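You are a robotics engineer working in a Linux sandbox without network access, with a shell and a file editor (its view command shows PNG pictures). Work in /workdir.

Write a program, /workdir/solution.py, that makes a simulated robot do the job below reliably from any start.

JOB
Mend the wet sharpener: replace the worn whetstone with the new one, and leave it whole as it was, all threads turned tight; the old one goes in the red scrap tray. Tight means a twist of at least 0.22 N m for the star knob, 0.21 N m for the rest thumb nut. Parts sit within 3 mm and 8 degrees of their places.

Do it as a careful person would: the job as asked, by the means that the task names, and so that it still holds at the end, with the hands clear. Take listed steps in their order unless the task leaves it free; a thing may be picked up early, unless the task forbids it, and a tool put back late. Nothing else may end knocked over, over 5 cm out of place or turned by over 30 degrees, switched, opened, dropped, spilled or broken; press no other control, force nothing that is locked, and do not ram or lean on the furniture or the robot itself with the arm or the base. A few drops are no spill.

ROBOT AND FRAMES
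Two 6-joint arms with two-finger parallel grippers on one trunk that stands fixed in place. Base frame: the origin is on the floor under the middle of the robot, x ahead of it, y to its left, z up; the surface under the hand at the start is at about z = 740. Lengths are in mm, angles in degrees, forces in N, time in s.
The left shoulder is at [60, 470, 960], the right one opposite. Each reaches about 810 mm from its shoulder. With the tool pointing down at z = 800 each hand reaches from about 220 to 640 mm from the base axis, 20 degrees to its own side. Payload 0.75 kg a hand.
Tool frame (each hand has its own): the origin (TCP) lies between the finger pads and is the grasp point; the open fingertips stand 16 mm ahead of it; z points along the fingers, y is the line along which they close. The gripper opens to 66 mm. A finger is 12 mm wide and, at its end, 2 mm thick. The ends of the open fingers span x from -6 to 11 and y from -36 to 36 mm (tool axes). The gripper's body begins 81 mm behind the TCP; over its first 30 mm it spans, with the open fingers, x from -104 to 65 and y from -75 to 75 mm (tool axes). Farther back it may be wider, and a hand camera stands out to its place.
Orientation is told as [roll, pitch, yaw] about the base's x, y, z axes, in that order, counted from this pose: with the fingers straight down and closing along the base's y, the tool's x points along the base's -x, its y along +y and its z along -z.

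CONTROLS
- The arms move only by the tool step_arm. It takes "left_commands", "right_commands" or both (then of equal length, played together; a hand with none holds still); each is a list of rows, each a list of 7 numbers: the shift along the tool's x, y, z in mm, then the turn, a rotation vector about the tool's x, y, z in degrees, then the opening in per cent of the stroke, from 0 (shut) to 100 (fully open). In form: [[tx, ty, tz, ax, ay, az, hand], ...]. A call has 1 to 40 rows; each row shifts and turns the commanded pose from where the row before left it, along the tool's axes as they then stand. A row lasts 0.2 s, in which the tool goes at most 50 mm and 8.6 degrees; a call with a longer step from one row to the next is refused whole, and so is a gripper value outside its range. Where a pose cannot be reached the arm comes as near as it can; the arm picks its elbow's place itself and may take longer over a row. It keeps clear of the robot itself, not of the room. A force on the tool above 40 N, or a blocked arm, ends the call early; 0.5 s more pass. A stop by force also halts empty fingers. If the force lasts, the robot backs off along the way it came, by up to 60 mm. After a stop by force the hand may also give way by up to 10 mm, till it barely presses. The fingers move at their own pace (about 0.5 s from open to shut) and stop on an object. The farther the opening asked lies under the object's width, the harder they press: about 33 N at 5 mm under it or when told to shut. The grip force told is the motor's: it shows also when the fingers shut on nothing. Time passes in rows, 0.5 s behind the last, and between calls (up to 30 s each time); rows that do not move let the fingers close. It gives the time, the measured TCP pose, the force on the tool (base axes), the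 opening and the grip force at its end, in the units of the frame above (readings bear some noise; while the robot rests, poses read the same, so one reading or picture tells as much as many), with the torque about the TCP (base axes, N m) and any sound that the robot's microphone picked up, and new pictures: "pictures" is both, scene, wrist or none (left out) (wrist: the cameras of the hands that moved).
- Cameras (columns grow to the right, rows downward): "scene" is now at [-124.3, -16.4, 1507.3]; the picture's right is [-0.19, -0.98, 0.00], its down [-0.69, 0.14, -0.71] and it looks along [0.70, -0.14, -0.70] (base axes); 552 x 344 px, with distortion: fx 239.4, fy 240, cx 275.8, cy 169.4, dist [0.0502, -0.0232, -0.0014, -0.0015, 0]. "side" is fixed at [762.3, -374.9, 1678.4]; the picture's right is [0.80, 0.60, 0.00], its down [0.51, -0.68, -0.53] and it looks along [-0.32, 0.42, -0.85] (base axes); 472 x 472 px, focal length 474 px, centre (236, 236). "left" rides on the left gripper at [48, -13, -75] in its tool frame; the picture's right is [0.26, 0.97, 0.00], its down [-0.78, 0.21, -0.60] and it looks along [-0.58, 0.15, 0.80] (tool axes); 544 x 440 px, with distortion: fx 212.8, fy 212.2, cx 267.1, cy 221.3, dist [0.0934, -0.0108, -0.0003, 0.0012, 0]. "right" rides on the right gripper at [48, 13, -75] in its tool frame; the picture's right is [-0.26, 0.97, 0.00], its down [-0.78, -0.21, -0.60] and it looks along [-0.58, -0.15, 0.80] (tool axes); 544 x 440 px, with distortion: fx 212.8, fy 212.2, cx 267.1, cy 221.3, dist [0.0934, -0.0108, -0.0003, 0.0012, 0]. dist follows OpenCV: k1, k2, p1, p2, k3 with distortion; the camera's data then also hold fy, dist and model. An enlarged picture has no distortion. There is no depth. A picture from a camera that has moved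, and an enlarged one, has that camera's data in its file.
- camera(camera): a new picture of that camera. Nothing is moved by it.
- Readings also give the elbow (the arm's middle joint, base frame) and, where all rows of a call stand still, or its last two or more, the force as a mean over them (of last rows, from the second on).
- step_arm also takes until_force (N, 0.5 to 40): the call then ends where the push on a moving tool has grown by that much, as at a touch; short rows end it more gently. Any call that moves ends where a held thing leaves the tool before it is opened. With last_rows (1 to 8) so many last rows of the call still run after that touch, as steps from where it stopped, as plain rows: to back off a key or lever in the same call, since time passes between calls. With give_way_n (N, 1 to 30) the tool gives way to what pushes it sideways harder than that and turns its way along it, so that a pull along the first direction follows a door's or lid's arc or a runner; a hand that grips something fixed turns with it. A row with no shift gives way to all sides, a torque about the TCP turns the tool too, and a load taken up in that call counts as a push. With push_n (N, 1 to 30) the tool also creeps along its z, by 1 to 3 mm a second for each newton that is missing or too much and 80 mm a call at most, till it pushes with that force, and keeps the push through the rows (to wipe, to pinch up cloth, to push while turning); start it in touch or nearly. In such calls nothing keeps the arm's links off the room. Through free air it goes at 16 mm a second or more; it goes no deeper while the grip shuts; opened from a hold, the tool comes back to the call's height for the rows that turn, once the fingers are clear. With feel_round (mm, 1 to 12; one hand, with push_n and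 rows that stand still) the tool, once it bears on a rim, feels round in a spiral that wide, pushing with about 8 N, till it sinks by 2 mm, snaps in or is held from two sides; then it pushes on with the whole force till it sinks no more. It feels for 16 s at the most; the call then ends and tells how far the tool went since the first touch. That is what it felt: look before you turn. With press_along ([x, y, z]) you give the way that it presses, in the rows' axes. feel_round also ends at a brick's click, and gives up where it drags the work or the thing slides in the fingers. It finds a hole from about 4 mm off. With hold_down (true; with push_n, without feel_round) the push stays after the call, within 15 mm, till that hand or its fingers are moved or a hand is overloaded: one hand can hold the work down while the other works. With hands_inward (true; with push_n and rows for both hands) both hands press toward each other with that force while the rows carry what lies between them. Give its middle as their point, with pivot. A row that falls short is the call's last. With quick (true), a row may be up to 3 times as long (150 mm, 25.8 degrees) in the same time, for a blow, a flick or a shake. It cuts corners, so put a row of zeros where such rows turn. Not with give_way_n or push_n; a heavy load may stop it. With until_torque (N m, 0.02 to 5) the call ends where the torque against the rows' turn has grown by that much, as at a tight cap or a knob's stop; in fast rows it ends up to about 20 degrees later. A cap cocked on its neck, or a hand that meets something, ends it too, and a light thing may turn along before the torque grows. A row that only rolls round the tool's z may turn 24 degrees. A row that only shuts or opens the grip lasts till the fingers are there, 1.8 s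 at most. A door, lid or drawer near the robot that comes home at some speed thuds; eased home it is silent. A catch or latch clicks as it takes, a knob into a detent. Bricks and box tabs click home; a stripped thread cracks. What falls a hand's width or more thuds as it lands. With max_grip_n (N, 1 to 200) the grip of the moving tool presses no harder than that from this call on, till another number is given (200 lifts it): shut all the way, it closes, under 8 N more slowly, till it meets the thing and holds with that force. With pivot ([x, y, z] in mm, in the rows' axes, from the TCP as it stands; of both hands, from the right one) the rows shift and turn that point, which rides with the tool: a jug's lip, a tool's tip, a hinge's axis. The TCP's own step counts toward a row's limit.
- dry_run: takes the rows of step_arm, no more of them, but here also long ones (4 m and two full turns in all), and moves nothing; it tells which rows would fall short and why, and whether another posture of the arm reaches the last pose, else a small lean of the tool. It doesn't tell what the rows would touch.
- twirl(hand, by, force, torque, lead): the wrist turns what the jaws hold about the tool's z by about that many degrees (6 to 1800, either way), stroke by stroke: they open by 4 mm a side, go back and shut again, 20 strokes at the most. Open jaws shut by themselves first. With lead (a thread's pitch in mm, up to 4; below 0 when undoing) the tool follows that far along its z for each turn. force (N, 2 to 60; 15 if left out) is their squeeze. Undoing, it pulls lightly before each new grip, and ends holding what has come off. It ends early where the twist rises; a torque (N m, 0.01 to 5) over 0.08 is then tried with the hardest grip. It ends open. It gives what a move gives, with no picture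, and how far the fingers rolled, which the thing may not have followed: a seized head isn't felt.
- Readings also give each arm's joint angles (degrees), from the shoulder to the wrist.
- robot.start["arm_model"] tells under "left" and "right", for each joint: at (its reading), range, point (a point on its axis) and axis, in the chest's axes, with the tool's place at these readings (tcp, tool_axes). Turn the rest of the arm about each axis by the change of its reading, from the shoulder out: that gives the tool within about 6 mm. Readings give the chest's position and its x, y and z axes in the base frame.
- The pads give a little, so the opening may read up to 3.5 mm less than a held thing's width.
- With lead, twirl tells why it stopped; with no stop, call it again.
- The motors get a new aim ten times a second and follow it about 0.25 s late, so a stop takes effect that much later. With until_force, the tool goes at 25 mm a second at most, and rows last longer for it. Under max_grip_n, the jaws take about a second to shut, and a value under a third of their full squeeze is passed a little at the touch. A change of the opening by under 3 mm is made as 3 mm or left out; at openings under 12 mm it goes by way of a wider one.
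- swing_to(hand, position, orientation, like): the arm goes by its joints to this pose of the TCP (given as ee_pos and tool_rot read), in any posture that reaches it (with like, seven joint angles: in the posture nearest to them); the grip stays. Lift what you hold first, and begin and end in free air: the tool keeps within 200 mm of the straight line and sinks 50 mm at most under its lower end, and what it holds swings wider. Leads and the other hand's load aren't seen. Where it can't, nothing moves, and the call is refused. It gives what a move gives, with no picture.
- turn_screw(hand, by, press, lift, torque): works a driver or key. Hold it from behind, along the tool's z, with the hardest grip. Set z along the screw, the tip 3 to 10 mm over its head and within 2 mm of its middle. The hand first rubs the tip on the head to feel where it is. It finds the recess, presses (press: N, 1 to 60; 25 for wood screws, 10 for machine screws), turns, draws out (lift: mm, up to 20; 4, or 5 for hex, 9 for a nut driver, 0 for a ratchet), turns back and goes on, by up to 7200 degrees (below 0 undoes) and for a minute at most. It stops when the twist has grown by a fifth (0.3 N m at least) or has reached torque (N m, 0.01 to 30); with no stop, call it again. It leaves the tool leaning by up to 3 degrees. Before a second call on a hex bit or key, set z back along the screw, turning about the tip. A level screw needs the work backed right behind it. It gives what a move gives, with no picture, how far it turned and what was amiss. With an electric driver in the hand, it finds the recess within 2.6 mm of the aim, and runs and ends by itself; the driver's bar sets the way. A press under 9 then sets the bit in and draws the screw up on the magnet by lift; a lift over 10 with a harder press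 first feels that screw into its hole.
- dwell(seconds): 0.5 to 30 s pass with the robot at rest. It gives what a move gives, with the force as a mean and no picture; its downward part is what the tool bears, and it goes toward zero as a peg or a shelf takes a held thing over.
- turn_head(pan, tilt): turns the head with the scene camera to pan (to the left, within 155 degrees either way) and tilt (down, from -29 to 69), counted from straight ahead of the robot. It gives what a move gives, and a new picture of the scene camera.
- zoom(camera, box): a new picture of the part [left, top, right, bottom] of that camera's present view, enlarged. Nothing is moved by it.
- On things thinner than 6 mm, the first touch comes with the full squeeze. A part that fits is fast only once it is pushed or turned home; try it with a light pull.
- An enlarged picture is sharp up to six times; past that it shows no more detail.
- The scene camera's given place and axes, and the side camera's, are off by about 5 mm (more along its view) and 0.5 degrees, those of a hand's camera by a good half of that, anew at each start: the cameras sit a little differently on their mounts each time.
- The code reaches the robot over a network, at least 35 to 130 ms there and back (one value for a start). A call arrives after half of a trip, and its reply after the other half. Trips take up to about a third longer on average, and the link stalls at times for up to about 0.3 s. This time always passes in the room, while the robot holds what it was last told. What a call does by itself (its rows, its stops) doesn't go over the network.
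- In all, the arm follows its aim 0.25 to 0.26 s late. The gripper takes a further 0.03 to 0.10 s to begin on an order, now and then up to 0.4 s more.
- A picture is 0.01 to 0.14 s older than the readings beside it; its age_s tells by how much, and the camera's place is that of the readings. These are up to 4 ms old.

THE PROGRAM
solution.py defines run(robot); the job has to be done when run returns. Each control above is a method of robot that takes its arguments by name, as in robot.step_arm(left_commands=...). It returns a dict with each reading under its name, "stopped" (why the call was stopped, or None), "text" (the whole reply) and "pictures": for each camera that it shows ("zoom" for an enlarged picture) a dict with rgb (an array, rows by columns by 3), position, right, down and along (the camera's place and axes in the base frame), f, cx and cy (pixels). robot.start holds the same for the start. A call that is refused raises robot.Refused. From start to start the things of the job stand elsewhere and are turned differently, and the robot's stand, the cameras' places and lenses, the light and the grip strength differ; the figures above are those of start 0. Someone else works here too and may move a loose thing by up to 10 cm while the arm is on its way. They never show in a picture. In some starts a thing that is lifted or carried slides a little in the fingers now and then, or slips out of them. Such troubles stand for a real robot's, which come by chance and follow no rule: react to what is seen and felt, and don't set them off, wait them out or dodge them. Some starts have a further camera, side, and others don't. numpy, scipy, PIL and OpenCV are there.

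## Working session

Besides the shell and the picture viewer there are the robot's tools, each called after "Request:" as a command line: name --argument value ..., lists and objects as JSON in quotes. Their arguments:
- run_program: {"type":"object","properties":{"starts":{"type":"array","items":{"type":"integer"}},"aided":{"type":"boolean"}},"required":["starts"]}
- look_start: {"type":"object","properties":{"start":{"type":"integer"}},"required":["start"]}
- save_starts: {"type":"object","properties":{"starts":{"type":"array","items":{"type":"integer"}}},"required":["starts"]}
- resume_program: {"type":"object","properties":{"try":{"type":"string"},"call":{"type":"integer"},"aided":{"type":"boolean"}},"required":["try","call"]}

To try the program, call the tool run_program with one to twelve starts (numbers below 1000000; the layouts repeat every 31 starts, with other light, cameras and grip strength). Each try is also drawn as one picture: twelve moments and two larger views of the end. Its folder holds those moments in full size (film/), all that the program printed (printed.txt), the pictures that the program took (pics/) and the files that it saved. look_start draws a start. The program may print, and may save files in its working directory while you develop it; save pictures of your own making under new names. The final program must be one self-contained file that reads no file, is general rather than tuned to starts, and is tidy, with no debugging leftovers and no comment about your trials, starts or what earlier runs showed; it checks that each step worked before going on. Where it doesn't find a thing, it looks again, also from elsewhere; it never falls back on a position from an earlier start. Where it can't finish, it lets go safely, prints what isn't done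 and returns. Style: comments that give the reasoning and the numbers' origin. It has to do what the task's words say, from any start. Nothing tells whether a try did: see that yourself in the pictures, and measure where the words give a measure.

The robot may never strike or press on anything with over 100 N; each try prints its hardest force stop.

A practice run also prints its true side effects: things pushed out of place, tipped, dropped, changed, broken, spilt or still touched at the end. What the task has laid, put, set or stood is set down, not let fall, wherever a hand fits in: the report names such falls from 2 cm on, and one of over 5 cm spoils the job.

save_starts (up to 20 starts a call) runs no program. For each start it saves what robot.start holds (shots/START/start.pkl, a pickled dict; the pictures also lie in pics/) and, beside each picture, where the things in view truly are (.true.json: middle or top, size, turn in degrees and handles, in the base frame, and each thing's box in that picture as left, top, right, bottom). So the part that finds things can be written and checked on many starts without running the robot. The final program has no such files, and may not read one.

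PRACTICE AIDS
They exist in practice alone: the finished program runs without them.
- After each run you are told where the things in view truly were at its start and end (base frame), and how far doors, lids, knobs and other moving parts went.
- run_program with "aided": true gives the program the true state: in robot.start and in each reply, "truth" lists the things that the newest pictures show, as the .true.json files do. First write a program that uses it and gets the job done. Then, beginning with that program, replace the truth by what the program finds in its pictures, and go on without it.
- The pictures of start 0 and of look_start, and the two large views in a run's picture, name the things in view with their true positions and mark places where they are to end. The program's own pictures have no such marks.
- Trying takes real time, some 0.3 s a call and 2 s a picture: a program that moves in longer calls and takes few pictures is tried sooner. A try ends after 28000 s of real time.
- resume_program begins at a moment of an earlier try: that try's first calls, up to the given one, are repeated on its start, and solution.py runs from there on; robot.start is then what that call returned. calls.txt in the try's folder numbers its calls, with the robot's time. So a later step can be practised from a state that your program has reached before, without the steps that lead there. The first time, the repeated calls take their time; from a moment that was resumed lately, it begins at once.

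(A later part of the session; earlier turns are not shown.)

```bash
cd /workdir && cat src/6_*.py src/7_*.py
```

```text
class Hand:
    """An arm that moves in the sharpener's frame, calibrated by its own camera.

    The calibration has 18 numbers: the errors of the six joint readings, of the camera's mount
    (shift and turn) and of the sharpener's place before the robot (shift and turn).
    """

    REACH = 593         # from shoulder to wrist; at 606 the arm is straight and cannot steer

    def __init__(self, robot, side, bench):
        self.drive, self.bench = Drive(robot, side), bench
        self.arm = self.drive.arm
        self.mount = inverse(self.arm.pose(self.drive.q)) @ View(robot.start["pictures"][side]).told
        self.errors = np.zeros(18)
        self.doubt = variances(3 * [1], 3 * [2], 3 * [3], 3 * [0.5], 3 * [10], 0.2, 0.2, 1)
        self.knows_fingers = self.calibrated = False
        # The part in the hand, and its pose in the tool's frame: as gripped, and as last seen.
        self.held = self.gripped = self.inhand = None

    # ---- where the hand is

    def base(self, errors):
        return shifted(self.bench.robot_base, errors[12:], ORIGIN)

    def pose_at(self, q, errors):
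        return self.base(errors) @ self.arm.pose(q + errors[:6])

    def eye(self, errors):
        return shifted(self.mount, errors[6:12], self.mount[:3, 3])

    def camera(self, errors):
        return self.pose_at(self.drive.q, errors) @ self.eye(errors)

    @property
    def tool(self):
        return self.pose_at(self.drive.q, self.errors)

    @property
    def point(self):
        """The point of the tool that has to be exact: a held part's base, else the pads."""
        return self.inhand[:3, 3] if self.held else PADS

    def joints(self, tool):
        q = self.arm.joints(inverse(self.base(self.errors)) @ tool) - self.errors[:6]
        return (q + 180) % 360 - 180

    def wrist(self, tool):
        return self.arm.wrist(inverse(self.base(self.errors)) @ tool)

    def within_reach(self, tool):
        """The pose, leaned toward the shoulder by as much as the arm needs to get there."""
        axis = self.bench.robot_base[:3, :3] @ unit(np.cross(self.wrist(tool), EZ))
        pivot = apply(tool, self.point)
        for _ in range(60):
            excess = length(self.wrist(tool)) - self.REACH
            if excess < 0.05:
                break
            tool = shifted(tool, np.r_[ORIGIN, axis * min(excess / 3.5, 3)], pivot)
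        return tool

    def strain(self, tool, part, rise, reliefs):
        """How awkward it is to hold the part with the tool there and to lift it by rise; infinite
        if that is out of reach, or if the hand would come too near to something."""
        slack = 3 if self.held else 0       # a grip never comes out quite as it was planned
        stretch = length(self.wrist(up(tool, rise)))
        if stretch > self.REACH + slack:
            return np.inf
        q, points = self.joints(tool), apply(up(tool, slack), hand_points(part.opening))
        tight, roomy = (relief.clearance(points) < 0 for relief in reliefs)
        if tight or np.minimum(q - self.arm.LOW, self.arm.HIGH - q).min() < 8 - slack:
            return np.inf
        # The camera looks along the tool's -x, and had best face the sharpener.
        averted = 1 + unit(tool[:2, 0]) @ unit((MIDDLE - tool[:3, 3])[:2])
        cramped = max(0, 260 - length(self.wrist(tool)[:2])) / 15
        # A finger in a stone's bore cannot keep far from the spindle, but should miss it.
        grazing = 8 - length(points[points[:, 2] < SPINDLE_TOP + slack, :2]).min(initial=8)
        return (tilt(tool) / 10 + 1.2 * averted + 3 * roomy + cramped + abs(q[5]) / 200
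                + max(0, stretch - 550) / 20 + grazing / 3)

    # ---- looking

    def riders(self):
        """The fingers and what they hold."""
        held = [Body(self.held.shapes, self.inhand)] if self.held else []
        return [body.moved(self.tool) for body in [fingers(self.drive.gap), *held]]

    def learn(self, predict, seen, noise):
        """Correct the calibration by a pose that was seen; predict gives it for any errors."""
        before = self.errors
        for _ in range(2):
            expected = predict(self.errors)
            slope = np.transpose([offset(predict(self.errors + 0.01 * e), expected) / 0.01
                                  for e in np.eye(18)])
            self.errors, doubt = kalman(before, self.doubt, slope, offset(seen, expected)
                                        + slope @ (self.errors - before), noise)
        self.doubt = doubt

    def see_fingers(self, view):
        """The fingertips fix the camera's place on the gripper."""
        view.pose = self.eye(self.errors)
        shifts = [frame(place=p) for p in lattice(*3 * [spaced(-9, 9, 1.5)])]
        pose, found = fit(view, finger_ends(self.drive.gap), [], shifts,
                          variances(3 * [3], 3 * [0.02]))
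        if found.share > 0.7:
            def pads(camera):
                return frame(place=apply(inverse(camera), PADS))
            self.learn(lambda errors: pads(self.eye(errors)), pads(inverse(pose) @ view.pose),
                       variances(0.2, 0.2, 0.3, 3 * [1]))
            self.knows_fingers = True

    def look(self):
        """Take a picture, and calibrate the hand by what it shows of the sharpener."""
        view = View(self.drive.picture())
        if not self.knows_fingers and not self.held:
            self.see_fingers(view)
        # The errors change a little with the posture.
        self.doubt += variances(6 * [0.03], np.zeros(6), 3 * [0.2], ORIGIN)
        view.pose = self.camera(self.errors)
        landmarks = self.bench.landmarks()
        others = self.riders() + [p for p in self.bench.lying(self.held) if p not in landmarks]
        if self.calibrated:
            found = aim_camera(view, landmarks, others, 0, variances(3 * [3], 3 * [1]))
        else:
            found = aim_camera(view, landmarks, others, 7, variances(3 * [8], 3 * [2]))
        if found.share > 0.55 and found.count > 60:
            self.learn(self.camera, view.pose, found.covariance + variances(3 * [0.15], 3 * [0.04]))
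            self.calibrated = True
        view.pose = self.camera(self.errors)
        return view

    def see_held(self, view):
        """Find how the part sits in the fingers. One picture tells its distance badly, so it is
        taken to be where it was gripped, unless it has clearly slid down or swivelled."""
        if not self.holds():
            raise Trouble(f"the {self.held.name} has slipped out of the fingers")
        tool, axes = self.tool, np.kron(np.eye(2), self.tool[:3, :3])
        body = Body(self.held.shapes, tool @ self.gripped)
        firm = axes @ variances(0.7, 0.4, 0.7, 0.7, 1, 2 if self.held.tight else 1) @ axes.T

        def trial(changes, covariance):
            moves = [shifted(np.eye(4), change, apply(tool, PADS)) for change in changes]
            return fit(view, body, self.riders()[:1], moves, covariance)

        pose, found = trial(lattice([0], [0], spaced(-9, 1.5, 1.5), [0], [0], [0]),
                            firm + variances(0, 0, 4, ORIGIN))
        if found.share < 0.55:
            changes = lattice(spaced(-6, 6, 1.5), [0], spaced(-3, 9, 1.5), [0],
                              spaced(-12, 12, 4), [0])
            other, loose = trial(changes @ axes.T, 6 * firm)
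            if loose.share > 0.75:
                pose, found = other, loose
        if found.share < 0.45:      # it may not stand out against a shadow
            return
        if (length(offset(pose, body.pose).reshape(2, 3)) > (3, 4)).any():
            self.gripped = inverse(tool) @ pose
        else:
            pose, _ = trial([np.zeros(6)], firm)
        self.inhand = inverse(tool) @ pose

    # ---- moving

    def straight(self, start, goal, step):
        """Joint angles along a straight line, eased at both ends; step is the top speed per row."""
        change, pivot = offset(goal, start, self.point), apply(start, self.point)
        count = max(length(change[:3]) / step, length(change[3:]) / 6)
        return [self.joints(self.within_reach(shifted(start, share * change, pivot)))
                for share in eased(count)]

    def move(self, goal, step=12, free=True):
        self.drive.follow(self.straight(self.tool, goal, step), free)

    def miss(self, goal):
        return offset(self.within_reach(goal), self.tool, self.point)

    def settle(self, goal, tolerance):
        """Go to a pose in free air, and correct till the point is that near to its place."""
        far = 0
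        for _ in range(8):
            miss = self.miss(goal)
            # Height and lean matter less, and a stretched arm cannot keep them any better.
            if length(miss[:2]) < tolerance and abs(miss[2]) < 2.2 and length(miss[3:]) < 1.2:
                return
            far = far + 1 if length(miss[:3]) > 5 else 0
            if far > 4:
                raise Trouble("something holds the hand back")
            self.move(goal, step=6)

    def slide(self, line, start, end, step):
        """Take the tool from one height over a pose to another, where something may guide or
        stop its load. Tells whether it kept up; 3.5 mm of lag press with about 10 N."""
        for goal in (up(line, height) for height in spaced(start, end, step)[1:]):
            for _ in range(3):      # jitter alone can leave it behind, but not time after time
                self.move(goal, step=3, free=False)
                if np.sign(end - start) * self.miss(goal)[2] < 3.5:
                    break
            else:
                return False
        return True

    def travel(self, goal):
        """Go up, across and straight down to the goal, as low as clears everything."""
        start, relief = self.tool, self.bench.relief(self.held, 14, [SPINDLE])
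        points = hand_points(self.drive.gap if self.held else Drive.STROKE)
        if self.held:
            points = np.vstack([points, apply(self.inhand, self.held.outline)])
        for level in np.arange(min(start[2, 3], goal[2, 3]), 400, 10):
            first, last = (up(T, max(0, level - T[2, 3])) for T in (start, goal))
            a, b = (self.joints(self.within_reach(T)) for T in (first, last))
            count = max(length(last[:3, 3] - first[:3, 3]) / 40, np.abs(b - a)[3:].max() / 8)
            across = [a + share * (b - a) for share in eased(count)]
            if all(relief.clearance(apply(self.pose_at(q, self.errors), points)) > 12
                   for q in across):
                self.drive.follow(self.straight(start, first, 25) + across)
                if last[2, 3] > goal[2, 3]:
                    self.move(goal, step=20)
                return
        raise GiveUp("there is no free way for the hand")

    def withdraw(self):
        self.travel(self.pose_at(self.arm.idle, self.errors))

    # ---- holding

    def shut_on(self, part):
        self.drive.set_jaws(0)
        if abs(self.drive.gap - part.width) > 3.5:
            self.drive.set_jaws(part.opening)
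            raise Trouble(f"the fingers missed the {part.name}")

    def take(self, part, grip):
        self.shut_on(part)
        self.gripped = self.inhand = inverse(self.tool) @ part.pose
        self.gripped[1, 3] = inverse(grip)[1, 3]        # the pads have centred it
        self.held, part.untouched = part, False
        self.drive.bear(part.weight, apply(self.inhand, part.height / 2 * EZ))

    def holds(self):
        return self.held and abs(self.drive.gap - self.held.width) < 5

    def let_go(self):
        """Leave the weight to what is under the part, so that the arm doesn't spring, and open."""
        part, self.held = self.held, None
        part.pose = self.tool @ self.inhand
        self.drive.bear(0)
        self.drive.set_jaws(part.opening)


# ------------------------------------------------------------------------------------ the bench

MOVED = 110         # someone may move a loose thing by up to 10 cm


class Bench:
    """What is known of the sharpener and the loose things round it."""

    def __init__(self, robot):
        self.robot = robot
        # The base frame's pose: level, and as the head's camera with its mounting error has it.
        self.robot_base = self.head_base = None
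        self.scene = None
        self.feeder, self.rest = make_feeder(), make_rest()
        self.nuts = [make_nut("left", POSTS[0]), make_nut("right", POSTS[1])]
        self.knob, self.flange = make_knob(), make_flange()
        self.worn, self.new, self.tray = make_worn_stone(), make_new_stone(), make_tray()
        self.in_the_way = [self.feeder, *self.nuts, self.rest, self.knob, self.flange]
        self.parts = [*self.in_the_way, self.worn, self.new, self.tray]
        self.fixtures = [SHARPENER, LEAFLET]

    def lying(self, but):
        return [part for part in self.parts if part is not but and part.pose is not None]

    def landmarks(self):
        return [SHARPENER, SPINDLE, *(part for part in self.parts if part.untouched)]

    def relief(self, but, margin, more=()):
        return Relief([*self.fixtures, *more, *self.lying(but)], margin)

    def stands(self, part, sign):
        """Free places for the part on the board or the housing, each with a price for its
        distance from the part's usual stand on that side."""
        usual = np.array([*part.stand, 0]) * (1, sign, 1)
        spots = usual + lattice(spaced(-240, 240, 4), spaced(-200, 200, 8), [0])
        # The stands of the larger parts that are still to come off are kept free.
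        reserved = [Body(other.shapes, at(other.stand[0], sign * other.stand[1]))
                    for other in (self.rest, self.flange) if other.untouched and other is not part]
        ground, margins, found = self.relief(part, 0), self.relief(part, 4, reserved), []
        spots[:, 2] = ground.under(spots)
        spots = spots[np.isin(spots[:, 2], (0, DECK))]
        distances = length((spots - usual)[:, :2])
        for index in np.argsort(distances):
            for yaw in (0, 90, 180, 270) if part.period == 360 else (0,):
                pose = at(*spots[index], yaw)
                outline, level = apply(pose, part.outline), pose[2, 3]
                if margins.clearance(outline) >= 0 and (ground.under(outline) == level).mean() > 0.8:
                    found += [(distances[index] / 3, pose @ spin) for spin in part.spins]
            if len(found) > 250 * len(part.spins):
                break
        return found

    # ---- finding things

    def find_sharpener(self):
        """Fix the sharpener's frame by the head's camera. The robot faces the table, so the
        search covers what the arms can reach, with the board at about the height of the table."""
        for pan, tilt_down in ((0, 50), (20, 45), (-20, 55)):
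            view = View(self.robot.turn_head(pan=pan, tilt=tilt_down)["pictures"]["scene"])
            guesses = likely_poses(view, SHARPENER.shapes, np.array([430, 0, BOARD_HEIGHT]),
                                   (180, 330), range(-24, 25, 6), lambda places: BOARD_HEIGHT)
            pose, found = max((fit(view, Body(SHARPENER.shapes, guess), [], [np.eye(4)],
                                   variances(10, 10, 5, 0.4, 0.4, 3)) for guess in guesses),
                              key=lambda result: result[1].count)
            if found.share < 0.4:
                continue
            self.scene, self.head_base = view, inverse(pose)
            view.pose = self.head_base @ view.told
            close = self.overview(MIDDLE, (200, 420))
            found = aim_camera(close, self.landmarks(), [], 1, variances(3 * [5], 3 * [0.4]))
            if found.share > 0.45:
                self.head_base = close.pose @ inverse(close.told)
                self.robot_base = inverse(upright(inverse(self.head_base)))
                return
        raise GiveUp("the sharpener is not to be seen")

    def overview(self, centre, span):
        """An enlarged picture from the head, of the table within span of the centre."""
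        corners = self.scene.project(centre * (1, 1, 0) + lattice(*zip(-np.array(span), span), (0, 90)))
        box = np.clip([corners.min(0), corners.max(0)], 0, self.scene.size).astype(int)
        view = View(self.robot.zoom(camera="scene", box=box.ravel().tolist())["pictures"]["zoom"])
        view.pose = self.head_base @ view.told
        return view

    def locate(self, view, part, riders=()):
        """Find the part within some millimetres of where it is believed to be."""
        yaws = spaced(-36, 36, 9) if part.period == 72 else (-4, 0, 4) if part.period else (0,)

        def trial(pose, spread, lean):
            shifts = (spaced(-2 * s, 2 * s, 1.5) if s > 1 else [0] for s in spread)
            moves = [shifted(np.eye(4), np.array([*shift, 0, 0, yaw]), pose[:3, 3])
                     for *shift, yaw in lattice(*shifts, yaws)]
            return fit(view, Body(part.shapes, pose), self.cover(part, riders), moves,
                       variances(spread, lean, lean, 4 if part.period else 0.1))

        # One picture tells a small thing's distance badly. So it is taken to be centred on its
        # spindle or stud, or to stand on what is under it, unless that fits clearly worse.
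        pose = upright(part.pose)
        if part.guided(pose):
            pose[:2, 3], spread = part.seat[:2, 3], (0.5, 0.5, 3)
        else:
            pose[2, 3] = np.median(self.relief(part, 0).under(apply(pose, part.outline)))
            spread = (3, 3, 0.8)
        pose, found = trial(pose, spread, 1)
        if found.share < 0.75:
            other, loose = trial(part.pose, (3, 3, 2), 3)
            if loose.share > found.share + 0.2:
                pose, found = other, loose
        return self.accept(part, pose, found, 0.5)

    def candidates(self, view, part, centre, span, riders=(), raised=0):
        """Fits of the part anywhere within span of the centre, resting on what lies there."""
        relief, others = self.relief(part, 0.4 * min(part.radius, 30)), self.cover(part, riders)
        step = np.clip(np.degrees(4 * view.pixel_size(centre) / part.radius), 4, 15)
        guesses = likely_poses(view, part.shapes, centre, span, np.arange(0, part.period or 1, step),
                               lambda places: relief.under(places) + raised)
        covariance = variances(6, 6, 3, 4, 4, 5 if part.period else 0.1)
        return [fit(view, Body(part.shapes, guess), others, [np.eye(4)], covariance, (9, 5, 3))
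                for guess in guesses]

    def choose(self, part, fits, share=0.55, count=14):
        for twin in (nut for nut in self.nuts if part in self.nuts and nut is not part):
            fits = [one for one in fits if length((one[0] - twin.pose)[:2, 3]) > twin.radius]
        return bool(fits) and self.accept(part, *max(fits, key=lambda one: one[1].count), share, count)

    def any_moved(self, view, place, held, riders):
        """Whether the tray or the waiting stone, if near the place, is found to have been moved."""
        for thing in (self.tray, self.new):
            centre = thing.pose[:3, 3]
            near = length(centre - place[:3, 3]) < thing.radius + held.radius + MOVED
            if near and thing is not held and not self.locate(view, thing, riders):
                # It may just be out of sight, so only a clear match counts.
                self.choose(thing, self.candidates(view, thing, centre, 2 * [MOVED], riders), 0.7, 50)
            if length(thing.pose[:3, 3] - centre) > 8:
                return True
        return False

    def cover(self, part, riders):
        return [*riders, SHARPENER, SPINDLE, *self.lying(part)]

    @staticmethod
    def accept(part, pose, found, share, count=14):
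        if found.share < share or found.count < count:
            return False
        # A slight tilt is the match's error: the part stands on something level.
        part.pose = pose if tilt(pose) > 3 else upright(pose)
        return True

    def search_board(self, part, raised=0):
        """Look for the part from the head, on each half of the board and the table round it."""
        fits = []
        for centre in np.array([(20.0, 220, 0), (20, -220, 0)]):
            view = self.overview(centre, (210, 260))
            fits += self.candidates(view, part, centre, (180, 230), (), raised)
        if not self.choose(part, fits):
            raise Trouble(f"the {part.name} is not to be seen")

    def find_new_stone(self):
        self.search_board(self.new, BATTENS.top)
        self.fixtures.append(Body([BATTENS], at(*self.new.pose[:2, 3])))
```

```bash
cd /workdir && cat src/8_*.py; cat dev/hooks.py; cat dev/opt.py
```

```text
# -------------------------------------------------------------------------------------- the job

PITCH = 1.25        # of the M8 threads
LOOSE = 7           # a nut or the knob is free, and rests on its thread's start, this far up
STROKE = 288        # four lobes of the knob; the wrist has 350 degrees
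# A bore catches its pin from about 1.2 mm off. After a miss, the aim goes round in two rings,
# each beginning along the tool's x, where its camera is least sure.
RETRIES = [(0, 0), (0, 0), (1.4, 0), (-1.4, 0), (0, 1.3), (0, -1.3),
           (2.6, 0), (-2.6, 0), (1.4, 2), (-1.4, -2), (1.4, -2), (-1.4, 2)]


class Job:
    def __init__(self, robot):
        self.bench = Bench(robot)
        self.hands = [Hand(robot, side, self.bench) for side in ("left", "right")]
        self.hand = None        # the one over the board; the other waits

    def steps(self):
        """The steps in the leaflet's order, each as its words, its method and any arguments."""
        bench = self.bench
        yield "find the sharpener", self.survey
        yield "find the scrap tray", bench.search_board, bench.tray
        yield "find the new stone", bench.find_new_stone
        for hand in self.hands:
            yield f"calibrate the {hand.drive.side} hand", self.calibrate, hand
        for part in bench.in_the_way:
            yield f"take off the {part.name}", self.lay_aside, part
        yield "put the worn stone in the scrap tray", self.scrap, bench.worn
        for part in [bench.new, *reversed(bench.in_the_way)]:
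            if part.tight:
                yield f"fit and tighten the {part.name}", self.fasten, part
            else:
                yield f"fit the {part.name}", self.refit, part

    def persist(self, words, method, *arguments):
        for attempt in range(6):
            try:
                if attempt:
                    self.recover()
                return method(*arguments)
            except Trouble as trouble:
                print(f"Trying to {words}: {trouble}.")
        raise GiveUp("no attempt worked")

    def recover(self):
        """Get the hand clear after a trouble, and lay aside what it holds for a fresh grip."""
        hand = self.hand
        if hand is None:
            return
        part = hand.held
        if hand.holds():
            # If no stand will do, it goes back where it came from.
            self.put(part, lambda hand: self.stands(part)(hand) + [(99, part.pose)])
        elif part:
            hand.let_go()
            self.find(part)
        else:
            hand.drive.set_jaws(np.clip(hand.drive.gap + 8, hand.drive.opening, Drive.STROKE))
            hand.move(up(hand.tool, 30), free=False)

    def finish(self):
        """Leave both hands empty and clear of the work."""
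        hand = self.hand
        try:
            if hand and (hand.held or hand.drive.opening == 0):
                self.persist("let go", self.recover)
        except GiveUp:
            if hand.held:       # lower it till something bears it
                hand.slide(hand.tool, 0, TABLE - hand.tool[2, 3], 4)
                hand.let_go()
        self.use(None)

    # ---- getting ready

    def survey(self):
        for drive in (hand.drive for hand in self.hands):
            way = drive.arm.idle - drive.q
            drive.follow([drive.q + share * way for share in eased(np.abs(way).max() / 4)])
        self.bench.find_sharpener()

    def use(self, hand):
        if self.hand not in (None, hand):
            self.hand.withdraw()
        self.hand = hand

    def calibrate(self, hand):
        """Look at the sharpener from well above it. Turning the hand between the looks tells the
        errors of the arm from those of the camera's mount."""
        self.use(hand)
        for x, y, z, yaw in ((-80, 100, 235, -35), (-90, 20, 220, 25), (-10, 140, 215, -90)):
            hand.travel(down((x, y * hand.arm.sign, z), yaw * hand.arm.sign))
            hand.look()
        if not (hand.calibrated and hand.knows_fingers):
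            raise Trouble("its camera does not make out the sharpener and the fingers")

    # ---- choosing hand, grip and place
    # Places are given as a function of the hand: a list of prices and poses, cheapest first.

    def stands(self, part):
        return lambda hand: self.bench.stands(part, hand.arm.sign)

    def reliefs(self, part):
        return [self.bench.relief(part, margin) for margin in (0 if self.hand.held else 2, 9)]

    def best_place(self, hand, part, grip, places, reliefs):
        best, choice = np.inf, None
        for price, pose in places:
            if price > best:
                break
            price += hand.strain(pose @ grip, part, part.guided(pose) + 6, reliefs)
            if price < best:
                best, choice = price, pose
        return best, choice

    def plan(self, part, places):
        """The hand, and its pose in the part's frame, that best take the part to one of the
        places; None if neither hand reaches both ends."""
        reliefs, best, choice = self.reliefs(part), np.inf, None
        starts = [(0, part.pose @ spin) for spin in part.spins]
        for hand in self.hands:
            ends = places(hand)
            for grip in part.grips:
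                price, start = self.best_place(hand, part, grip, starts, reliefs)
                if price < best:
                    price += self.best_place(hand, part, grip, ends, reliefs)[0]
                    price += hand is not self.hand
                if price < best:
                    best, choice = price, (hand, inverse(part.pose) @ start @ grip)
        return choice

    # ---- carrying

    def find(self, part):
        """Find the part with the hand's camera. If it has been moved or has fallen, look round
        for it from higher up, and at last from the head."""
        hand, bench = self.hand, self.bench
        if bench.locate(hand.look(), part, hand.riders()):
            return
        centre = part.pose[:3, 3]
        hand.move(up(hand.tool, 70))
        view = hand.look()
        if (bench.locate(view, part, hand.riders())
                or bench.choose(part, bench.candidates(view, part, centre, 2 * [MOVED], hand.riders()))):
            return
        hand.withdraw()
        bench.search_board(part)

    def hover(self, part, places):
        """Bring a hand over the part, till it lies where the grip was planned. Returns that."""
        for _ in range(4):
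            choice = self.plan(part, places)
            if choice is None:
                return None
            hand, grip = choice
            self.use(hand)
            hand.drive.opening = part.opening
            above = up(part.pose @ grip, part.height + 12)
            hand.travel(above)
            self.find(part)
            if (length(hand.miss(up(part.pose @ grip, part.height + 12)).reshape(2, 3)) < 9).all():
                return grip
        raise Trouble("it does not lie where it was seen")

    def pick(self, part, places):
        """Take the part and lift it free. False if no hand can take it to the places."""
        if part.threaded:
            self.undo(part)
        grip = self.hover(part, places)
        if grip is None:
            return False
        hand = self.hand
        hand.settle(up(part.pose @ grip, part.height + 6), 1.5)
        if not hand.slide(part.pose @ grip, part.height + 6, 4, 12):
            raise Trouble("the fingers came down on something")
        if not self.bench.locate(hand.look(), part, hand.riders()):
            raise Trouble("it is not between the fingers")
        hand.settle(part.pose @ grip, 0.9)
        hand.take(part, grip)
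        start = hand.tool
        if not hand.slide(start, 0, part.guided(part.pose) + 7, 5):
            hand.move(start, free=False)
            hand.let_go()
            part.threaded = bool(part.tight and part.guided(part.pose))
            raise Trouble("it does not come free")
        return True

    def approach(self, part, places):
        """Bring the held part over the best of the places, and return that. Over the board it
        stays higher than any loose thing till a look has shown that none has been moved."""
        hand = self.hand
        for _ in range(4):
            _, place = self.best_place(hand, part, inverse(hand.inhand), places(hand),
                                       self.reliefs(part))
            if place is None:
                break
            height = max(part.guided(place) + 14, 45 - place[2, 3])
            hand.travel(up(place @ inverse(hand.inhand), height))
            view = hand.look()
            hand.see_held(view)
            if place[2, 3] >= DECK or not self.bench.any_moved(view, place, part, hand.riders()):
                return place
        raise Trouble("the hand cannot get it there as it holds it")

    def put(self, part, places):
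        """Set the held part down at the best of the places, and see where it has come to lie."""
        hand = self.hand
        place = self.approach(part, places)
        depth = part.guided(place)
        for retry in RETRIES if depth else RETRIES[:2]:
            aim = frame(place=apply(at(yaw=heading(hand.tool[:, 0])), (*retry, 0))) @ place
            hand.settle(up(aim @ inverse(hand.inhand), depth + 5), 1.5)
            if depth:
                hand.see_held(hand.look())
                hand.settle(up(aim @ inverse(hand.inhand), depth + 4), 0.8)
            # The last step presses lightly, so that the part surely stands before it is let go.
            line = aim @ inverse(hand.inhand)
            hand.slide(line, depth + 4, -1.5, 3.5)
            if hand.miss(line)[2] > (-2.5 if depth else -4):
                break
            hand.slide(hand.tool, 0, hand.miss(line)[2] + depth + 6, 5)
        else:
            raise Trouble("it does not go down into its place")
        hand.let_go()
        hand.slide(hand.tool, 0, part.height + 12, 15)
        self.find(part)

    def carry(self, part, places):
        if not self.pick(part, places):
            # One hand puts it down beside the sharpener, where the other can reach it.
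            if self.pick(part, self.stands(part)):
                self.put(part, self.stands(part))
            if not self.pick(part, places):
                raise GiveUp(f"neither hand can bring the {part.name} to its place")
        self.put(part, places)

    def lay_aside(self, part):
        if part.untouched or part.guided(part.pose) or part.pose[2, 3] > DECK + 4:
            self.carry(part, self.stands(part))

    def scrap(self, part):
        tray = self.bench.tray
        self.carry(part, lambda hand: [(0, up(tray.pose, TRAY_FLOOR) @ spin) for spin in part.spins])
        inside = apply(inverse(tray.pose), part.pose[:3, 3])
        if np.abs(inside[:2]).max() > 26 or tilt(part.pose) > 6:
            raise Trouble("it does not lie flat in the tray")

    def refit(self, part):
        place = up(part.seat, LOOSE if part.tight else 0)
        self.carry(part, lambda hand: [(0, place @ spin) for spin in part.spins])
        miss = offset(part.pose, place)
        if length(miss[:3]) > 2.8 or tilt(part.pose) > 4 or part.period == 360 and abs(miss[5]) > 6:
            raise Trouble("it does not sit in its place")

    def fasten(self, part):
        if not part.threaded:
            self.refit(part)
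        self.tighten(part)

    # ---- threads

    def over_thread(self, part):
        """Bring a hand round the part, with its wrist in the middle of its range. Returns the
        tool's pose there; it is the same at any height of the part, as the pads are long enough."""
        centre = up(part.seat, min(part.grips, key=tilt)[2, 3])[:3, 3]
        hand = min(self.hands, key=lambda h: length(h.wrist(down(centre))) + 10 * (h is not self.hand))
        self.use(hand)
        hand.drive.opening = part.opening

        def axis():
            yaws = heading(part.pose[:, 0]) + 90 + np.arange(0, 360, 36)
            poses = [hand.within_reach(down(centre, yaw)) for yaw in yaws]
            return min(poses, key=lambda pose: abs(hand.joints(pose)[5]))

        hand.travel(up(axis(), part.height + 12))
        self.find(part)
        if length((part.pose - part.seat)[:2, 3]) > 3:
            part.threaded = False
            raise Trouble("it is not on its thread")
        if tilt(axis()) > 4:
            raise GiveUp(f"neither hand can stand straight over the {part.name}")
        hand.settle(up(axis(), part.height + 8), 1.5)
        if not hand.slide(axis(), part.height + 8, 2, 12):
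            raise Trouble("the fingers came down on something")
        hand.look()
        part.untouched = False
        return axis()

    def wind(self, axis, angle):
        """Turn the open hand to that angle about the thread, and centre it there."""
        hand = self.hand
        hand.drive.roll(hand.arm.sign * (hand.drive.q - hand.joints(axis))[5] + angle)
        hand.settle(axis @ at(yaw=angle), 1.0)

    def stroke(self, part, axis, way, **options):
        """One turn of the wrist with the part. Tells whether the twist ended it."""
        drive = self.hand.drive
        self.wind(axis, -way * STROKE / 2)
        self.hand.shut_on(part)
        stopped = drive.roll(way * STROKE, **options)
        drive.set_jaws(part.opening)
        return stopped

    def risen(self, part, axis):
        """How far the part stands over its seat, as seen from just above it."""
        self.wind(axis, 0)
        self.hand.slide(axis, 0, part.height + 12, 15)
        self.find(part)
        rise = (part.pose - part.seat)[2, 3]
        part.threaded = rise < LOOSE - 2
        return rise

    def undo(self, part):
        axis = self.over_thread(part)
        turns = max(0, part.seat[2, 3] + LOOSE - part.pose[2, 3]) / PITCH + 1
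        for _ in range(int(np.ceil(turns * 360 / STROKE))):
            self.stroke(part, axis, -1)
        part.pose = at(*part.seat[:3, 3] + LOOSE * EZ, heading(part.pose[:, 0]))
        self.risen(part, axis)
        if part.threaded:
            raise Trouble("it has not come up its thread")

    def tighten(self, part):
        axis = self.over_thread(part)
        hand, drive = self.hand, self.hand.drive
        # A stop comes a quarter of a second late, so the last turn before the seat goes slowly.
        # In quick rows the wrist's own drag can show as 0.12 N m.
        part.threaded = True
        quick = ((part.pose - part.seat)[2, 3] / PITCH - 0.8) * 360 / STROKE
        for count in range(int(quick) + 5):
            if self.stroke(part, axis, 1, step=24 if count + 1 < quick else 8, until_torque=0.22):
                break
        # Grip afresh with room to turn on, a whole number of the knob's lobes back.
        angle = hand.arm.sign * (hand.joints(axis) - drive.q)[5]
        self.wind(axis, angle % 72 - 72)
        drive.roll(-6)
        drive.roll(6, step=2)
        friction, twists = drive.twist, []
        hand.shut_on(part)
        # The twist grows by about 0.02 N m a degree, till the pads slip at about 0.35.
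        while len(twists) < 25 and max(twists, default=0) < 1.5 * part.tight:
            drive.roll(2)
            twists.append(friction - drive.twist)
        drive.relax()
        drive.set_jaws(part.opening)
        part.pose = at(*part.seat[:3, 3], heading(part.pose[:, 0]))
        if abs(self.risen(part, axis)) > 1.5 or max(twists) < 1.15 * part.tight:
            raise Trouble("it is not tight on its seat")


def run(robot):
    job = Job(robot)
    steps = list(job.steps())
    try:
        while steps:
            job.persist(*steps[0])
            steps.pop(0)
    except (GiveUp, robot.Refused) as reason:
        print(f"Giving up: {reason}. Not done: {'; '.join(step[0] for step in steps)}.")
    try:
        job.finish()
    except (GiveUp, Trouble, robot.Refused) as reason:
        print(f"The hand is not clear of the work: {reason}.")


# ================= DEBUG HOOKS
import pickle as _pk, time as _time, traceback as _tb, io as _io
np.set_printoptions(precision=2, suppress=True, linewidth=220)
RESUME=None; UNTIL=None; VERB=0
class D: calls=0; log=[]; truth=[]; origin=None; job=None; pic=None; t=0; last=None; fits=[]
_dbg=open('dbg.txt','w'); _print=print
def say(*a): _print(f'{D.calls:4d}',*[np.round(x,2) if isinstance(x,(np.ndarray,float)) else x for x in a],flush=True,file=_dbg)
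def print(*a): _print(D.calls,*a,flush=True); say('!!!',*a)
class Spy:
    def __init__(s,robot): s._r=robot; s.start=robot.start; s.Refused=robot.Refused
    def __getattr__(s,name):
        def call(**kw):
            r=getattr(s._r,name)(**kw); D.calls+=1; D.t=r.get('time_s',D.t); D.last=r
            if r.get('pictures'):
                D.truth=r.get('truth') or []; D.pic=list(r['pictures'].values())[0]
            if r['stopped']: say('STOPPED',r['stopped'])
            odd=[l for l in r['text'].split('\n') if l and 'joints allow' not in l and not l.startswith(('left_','right_','chest','head','time_s','truth','stops so far','stopped'))]
            if odd and name=='step_arm' and not r.get('pictures'): say('TEXT',' | '.join(odd)[:300])
            return r
        return call
NAMES={'drip feeder':'drip feeder','left thumb nut':'rest thumb nut','right thumb nut':'rest thumb nut','tool rest':'tool rest','star knob':'star knob','stone flange':'stone flange','worn stone':'worn whetstone','new stone':'new whetstone','scrap tray':'red scrap tray'}
def vs_truth(part,pose):
    if D.origin is None: return ''
    c=apply(pose,(-22 if 'feeder' in part.name else 0,0,part.height/2))
    T=[t for t in D.truth if t['name']==NAMES[part.name] and 'centre' in t]
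    if not T: return 'no truth'
    t=min(T,key=lambda t:length(t['centre']-D.origin-c))
    e=c-(t['centre']-D.origin)
    return f"err {e.round(1)} yaw {heading(pose[:,0]):.1f}/{t['yaw']+90} tilt {tilt(pose):.1f}/{t['tilt']}"+(' BAD' if length(e)>4 else '')
def wrap(cls,name):
    def deco(f):
        old=getattr(cls,name); setattr(cls,name,lambda *a,**k:f(old,*a,**k))
    return deco
_match=match
def match(*a,**k):
    m=_match(*a,**k); D.fits.append(m); return m
def keep(kind,view,hand=None):
    b=D.job.bench; pic=dict(D.pic); buf=_io.BytesIO()
    pic['rgb']=cv2.imencode('.png',pic['rgb'])[1]
    D.log.append(dict(call=D.calls,kind=kind,pic=pic,pose=view.pose.copy(),truth=D.truth,origin=D.origin,parts={p.name:(p.pose,p.untouched) for p in b.parts},
        **(dict(tool=hand.tool,gap=hand.drive.gap,held=hand.held and hand.held.name,inhand=hand.inhand,side=hand.drive.side,q=hand.drive.q) if hand else {})))
@wrap(Hand,'look')
def _(old,h):
    was=h.camera(h.errors); knew=h.knows_fingers; v=old(h); m=D.fits[-1]
    if not knew: say('  fingers',D.fits[-2].share,D.fits[-2].count,h.errors[6:12])
    say('  look',h.drive.side[0],float(m.share),m.count,'innov',offset(m.move,np.eye(4),apply(h.tool,h.point)),'at',apply(h.tool,h.point).round(0)); keep('look',v,h); return v
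@wrap(Hand,'see_held')
def _(old,h,v):
    was=h.inhand; g=h.gripped
    try: old(h,v)
    finally:
        m=D.fits[-1]; say('  held',h.held.name,float(m.share),m.count,offset(h.inhand,was),'SLID' if h.gripped is not g else '',vs_truth(h.held,h.tool@h.inhand)); D.log[-1]['inhand2']=h.inhand
@wrap(Bench,'overview')
def _(old,b,*a):
    v=old(b,*a); keep('zoom',v); return v
_accept=Bench.accept
def _acc(part,pose,found,*a):
    was=part.pose; ok=_accept(part,pose,found,*a)
    say('  seen' if ok else '  UNSEEN',part.name,float(found.share),found.count,pose[:3,3],vs_truth(part,pose)); D.log[-1].setdefault('seen',[]).append((part.name,pose,ok)); return ok
Bench.accept=staticmethod(_acc)
@wrap(Hand,'settle')
def _(old,h,goal,tol):
    n=D.calls; first=h.miss(goal)
    try: old(h,goal,tol)
    finally:
        if D.calls>n and (VERB or tol!=1.0 or D.calls>n+3): say('  settle',D.calls-n,'tol',tol,first[:3],'->',h.miss(goal))
@wrap(Hand,'slide')
def _(old,h,line,a,b,step):
    out=[]; ok=True; zs=spaced(a,b,step); z=a
    for z0,z in zip(zs,zs[1:]):
        ok=old(h,line,z0,z,99); e=h.miss(up(line,z)); out.append(f'{z:.0f}:({e[0]:.1f},{e[1]:.1f},{e[2]:.1f})')
        if not ok: break
    say('  slide',ok,*out,'rot',h.miss(up(line,z))[3:],'F',h.drive.reply[h.drive.side+'_wrist_force']); return ok
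@wrap(Hand,'travel')
def _(old,h,goal):
    old(h,goal); say('  travel',goal[:3,3].round(0),'tilt',round(tilt(goal)),'yaw',round(heading(-goal[:,0])),'miss',h.miss(goal),'bias',h.drive.bias,'play',h.drive.extra_play)
@wrap(Hand,'take')
def _(old,h,part,g):
    old(h,part,g); say('  took',part.name,h.drive.gap,h.drive.reply[h.drive.side+'_grasp_force'],h.inhand[:3,3])
@wrap(Drive,'roll')
def _(old,d,angle,step=24,**k):
    r=old(d,angle,step,**k)
    if abs(angle)<10 or r: say('   roll',angle,'q5',d.q[5],'twist',float(d.twist),'gap',d.gap)
    return r
@wrap(Drive,'follow')
def _(old,d,path,free=True,**k):
    q0=d.q; old(d,path,free,**k); D.moves.append((D.calls,d.side,q0,path[-1],d.q,free,d.weight,d.load_point,d.bias.copy(),d.extra_play.copy(),d.arm.joints(d.command),len(path)))
D.moves=[]
def snapshot(job):
    b=job.bench
    return dict(calls=D.calls,origin=D.origin,start=D.start,hand=job.hands.index(job.hand) if job.hand else None,bench={k:getattr(b,k) for k in('robot_base','head_base')},
      scene=b.scene and {k:v for k,v in b.scene.__dict__.items() if k!='lab'},parts=[(p.pose,p.untouched) for p in b.parts],
      hands=[({k:v for k,v in h.__dict__.items() if k not in('drive','bench','arm','held')},{k:v for k,v in h.drive.__dict__.items() if k not in('robot','arm','reply')}) for h in job.hands])
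def restore(job,s):
    b=job.bench; b.__dict__.update(s['bench']); b.scene=View.__new__(View); b.scene.__dict__.update(s['scene'])
    for p,(pose,u) in zip(b.parts,s['parts']): p.pose,p.untouched=pose,u
    for h,(a,d) in zip(job.hands,s['hands']): h.__dict__.update(a); h.drive.__dict__.update(d)
    job.hand=None if s['hand'] is None else job.hands[s['hand']]; D.calls=s['calls']; D.origin=s['origin']
class Halt(Exception): pass
@wrap(Job,'steps')
def _(old,job):
    D.job=job; steps=list(old(job)); D.index={s[0]:i for i,s in enumerate(steps)}
    if RESUME: restore(job,D.saved); steps=steps[D.saved['step']:]
    return steps
@wrap(Job,'persist')
def _(old,job,words,*a):
    i=D.index.get(words)
    if i is not None:
        _pk.dump({**snapshot(job),'step':i},open(f'ck{i}.pkl','wb'))
        if UNTIL is not None and i>=UNTIL: raise Halt
    say('=====',i,words,'t',D.t,'wall',round(_time.time()-D.t0),'cpu',round(_time.process_time())); return old(job,words,*a)
_run=run
def run(robot):
    D.t0=_time.time(); spy=Spy(robot)
    if RESUME: D.saved=_pk.load(open('/workdir/runs/'+RESUME,'rb')); spy.start=D.saved['start']
    D.start={k:v for k,v in spy.start.items() if k!='truth'}; D.start['pictures']={k:{**p,'rgb':p['rgb'][:8,:8]} for k,p in spy.start['pictures'].items()}
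    for t in ([] if RESUME else robot.start.get('truth') or []):
        if t['name']=='wet sharpener': D.origin=np.array([t['centre'][0]-25,t['centre'][1],752.])
    try: (globals().get('EXPERIMENT') or _run)(spy)
    except Halt: pass
    except Exception: print(_tb.format_exc())
    print('END t',D.t,'wall',round(_time.time()-D.t0),'cpu',round(_time.process_time())); _pk.dump(D.log,open('log.pkl','wb')); _pk.dump(D.moves,open('moves.pkl','wb'))
UNTIL=None; VERB=0
```

```bash
cd /workdir && cat t/replay.py; cat t/sub.py; cat t/common.py; cat build.sh; ls runs | tail -15
```

```text
# replay the calibration over logged looks; report errors of free fits of the big parts on stands
exec(open('/workdir/t/loc.py').read().split("\nif __name__")[0])
BIAS={'tool rest':0.75}
def replay(run,L=None,verbose=False):
    job=job_at(run,3); b=job.bench; Q={p.name:p for p in b.parts}; out=[]
    for e in L or load(run):
        if e['kind']!='look': continue
        h=job.hands[e['side']=='right']; d=h.drive; d.q,d.gap=e['q'],e['gap']; d.picture=lambda e=e:e['pic']
        for p in b.parts: p.pose,p.untouched=e['parts'][p.name]
        h.held,h.inhand=Q.get(e['held']),e['inhand']
        v=h.look()
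        for name in dict.fromkeys([s[0] for s in e.get('seen',[])]+([e['held']] if e['held'] else [])):
            p=Q[name]; held=name==e['held']
            if name=='scrap tray' or (e['held'] and not held): continue
            pose=h.tool@h.inhand if held else p.pose
            c,t=truth(e,p,pose)
            if c is None or t['tilt']>3: continue
            dd=c-apply(pose,centre(p))
            if length(dd)>10: continue
            big=p.radius>25
            pose=at(*dd)@pose
            f,m=fit(v,Body(p.shapes,pose),h.riders()[:1]+([] if held else b.cover(p,[])),[np.eye(4)],variances(3,3,3 if big else 0.3,1,1,3 if p.period else .1))
            if m.share<0.6: continue
            err=apply(f,centre(p))-c-(0,0,BIAS.get(name,0))
            out.append((pose[2,3]<70,big,held,*err))
            if verbose and length(err)>2.2: print('  ',run,e['call'],name,held,err.round(1))
    return out
def report(runs,verbose=False,cache={}):
    o=np.array(sum((replay(r,cache.setdefault(r,None) or cache.__setitem__(r,load(r)) or cache[r],verbose) for r in runs),[]),float)
    for low in (1,0):
        for big in (1,0):
            r=o[(o[:,0]==low)&(o[:,1]==big)][:,3:]
            print('  stand' if low else '  seat ','big  ' if big else 'small',len(r),'mean',r.mean(0),'sd',r.std(0),'max',np.abs(r).max(0).round(1))
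if __name__=='__main__':
    runs=[r for r in RUNS if r[:3]=='029'][:6]
    src=open('/workdir/src/6_hand.py').read()
    for least in (0,60,100):
        exec(src.replace('if found.share > 0.55:',f'if found.share > 0.55 and found.count > {least}:')); print('least',least); report(runs,least==60)
def sub(f,a,b,n=1):
    import glob
    f=glob.glob(f'/workdir/src/{f}_*.py')[0] if isinstance(f,int) else f
    s=open(f).read(); assert s.count(a)>=1,(f,a); assert n!=1 or s.count(a)==1,('many',f,a); open(f,'w').write(s.replace(a,b))
import sys,pickle,json,time,glob,os
sys.dont_write_bytecode=True
exec(''.join(open(f).read() for f in sorted(glob.glob('/workdir/src/[1-8]_*.py'))))
from PIL import Image,ImageDraw
np.set_printoptions(precision=2,suppress=True,linewidth=200)
def draw(rgb,view,bodies,others=(),zoom=2,col=(255,0,255),im=None):
    if im is None: im=cv2.resize(rgb,None,fx=zoom,fy=zoom,interpolation=cv2.INTER_CUBIC)
    o=Outline(view,bodies,list(others),spacing=3)
    for u,t in zip(o.pixels,o.tones):
        q=np.round((u+.5)*zoom-.5).astype(int); im[max(q[1],0):q[1]+max(1,int(zoom)//2+1),max(q[0],0):q[0]+max(1,int(zoom)//2+1)]=col if t.any() else (0,255,255)
    return im
def sheet(ims,cols,out='/workdir/v/a.png',labels=None):
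    w=max(i.shape[1] for i in ims);h=max(i.shape[0] for i in ims); W=Image.new('RGB',(w*cols,h*((len(ims)+cols-1)//cols)))
    for k,i in enumerate(ims):
        i=Image.fromarray(i)
        if labels: ImageDraw.Draw(i).text((4,4),str(labels[k]),fill=(255,255,0))
        W.paste(i,(k%cols*w,k//cols*h))
    W.save(out)
def start(n):
    s=pickle.load(open(f'/workdir/shots/{n}/start.pkl','rb')); T=json.load(open(f'/workdir/shots/{n}/pics/000_side.true.json'))['things']
    c=[t for t in T if t['name']=='stone flange'][0]['centre']; return s,np.array([c[0],c[1],752.])
class Fake:
    Refused=KeyError
    def __init__(s,start): s.start=start
def load(run):
    L=pickle.load(open(f'/workdir/runs/{run}/log.pkl','rb'))
    for e in L: e['pic']['rgb']=cv2.imdecode(e['pic']['rgb'],1)
    return L
def scene_of(e):
    """bench, view and riders as they were at a log entry"""
    b=Bench(None)
    for p in b.parts: p.pose,p.untouched=e['parts'][p.name]
    v=View(e['pic']); v.pose=e['pose']; P={p.name:p for p in b.parts}; riders=[]
    if 'tool' in e:
        riders=[fingers(e['gap']).moved(e['tool'])]
        if e['held']: riders.append(Body(P[e['held']].shapes,e['tool']@e.get('inhand2',e['inhand'])))
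    return b,v,P,riders
def job_at(run,step):
    s=pickle.load(open(f'/workdir/runs/{run}/ck{step}.pkl','rb')); job=Job(Fake(s['start'])); b=job.bench
    b.__dict__.update(s['bench']); b.scene=View.__new__(View); b.scene.__dict__.update(s['scene'])
    for p,(pose,u) in zip(b.parts,s['parts']): p.pose,p.untouched=pose,u
    for h,(a,d) in zip(job.hands,s['hands']): h.__dict__.update(a); h.drive.__dict__.update(d)
    job.hand=None if s['hand'] is None else job.hands[s['hand']]; return job
#!/bin/bash
# ./build.sh [dev files] : final program, plus optional debug hooks
cat src/[1-8]_*.py "$@" > solution.py
029_start7
029_start8
029_start9
030_start32
030_start33
030_start36
030_start37
030_start41
030_start43
030_start44
030_start45
030_start47
030_start49
030_start51
030_start52
```

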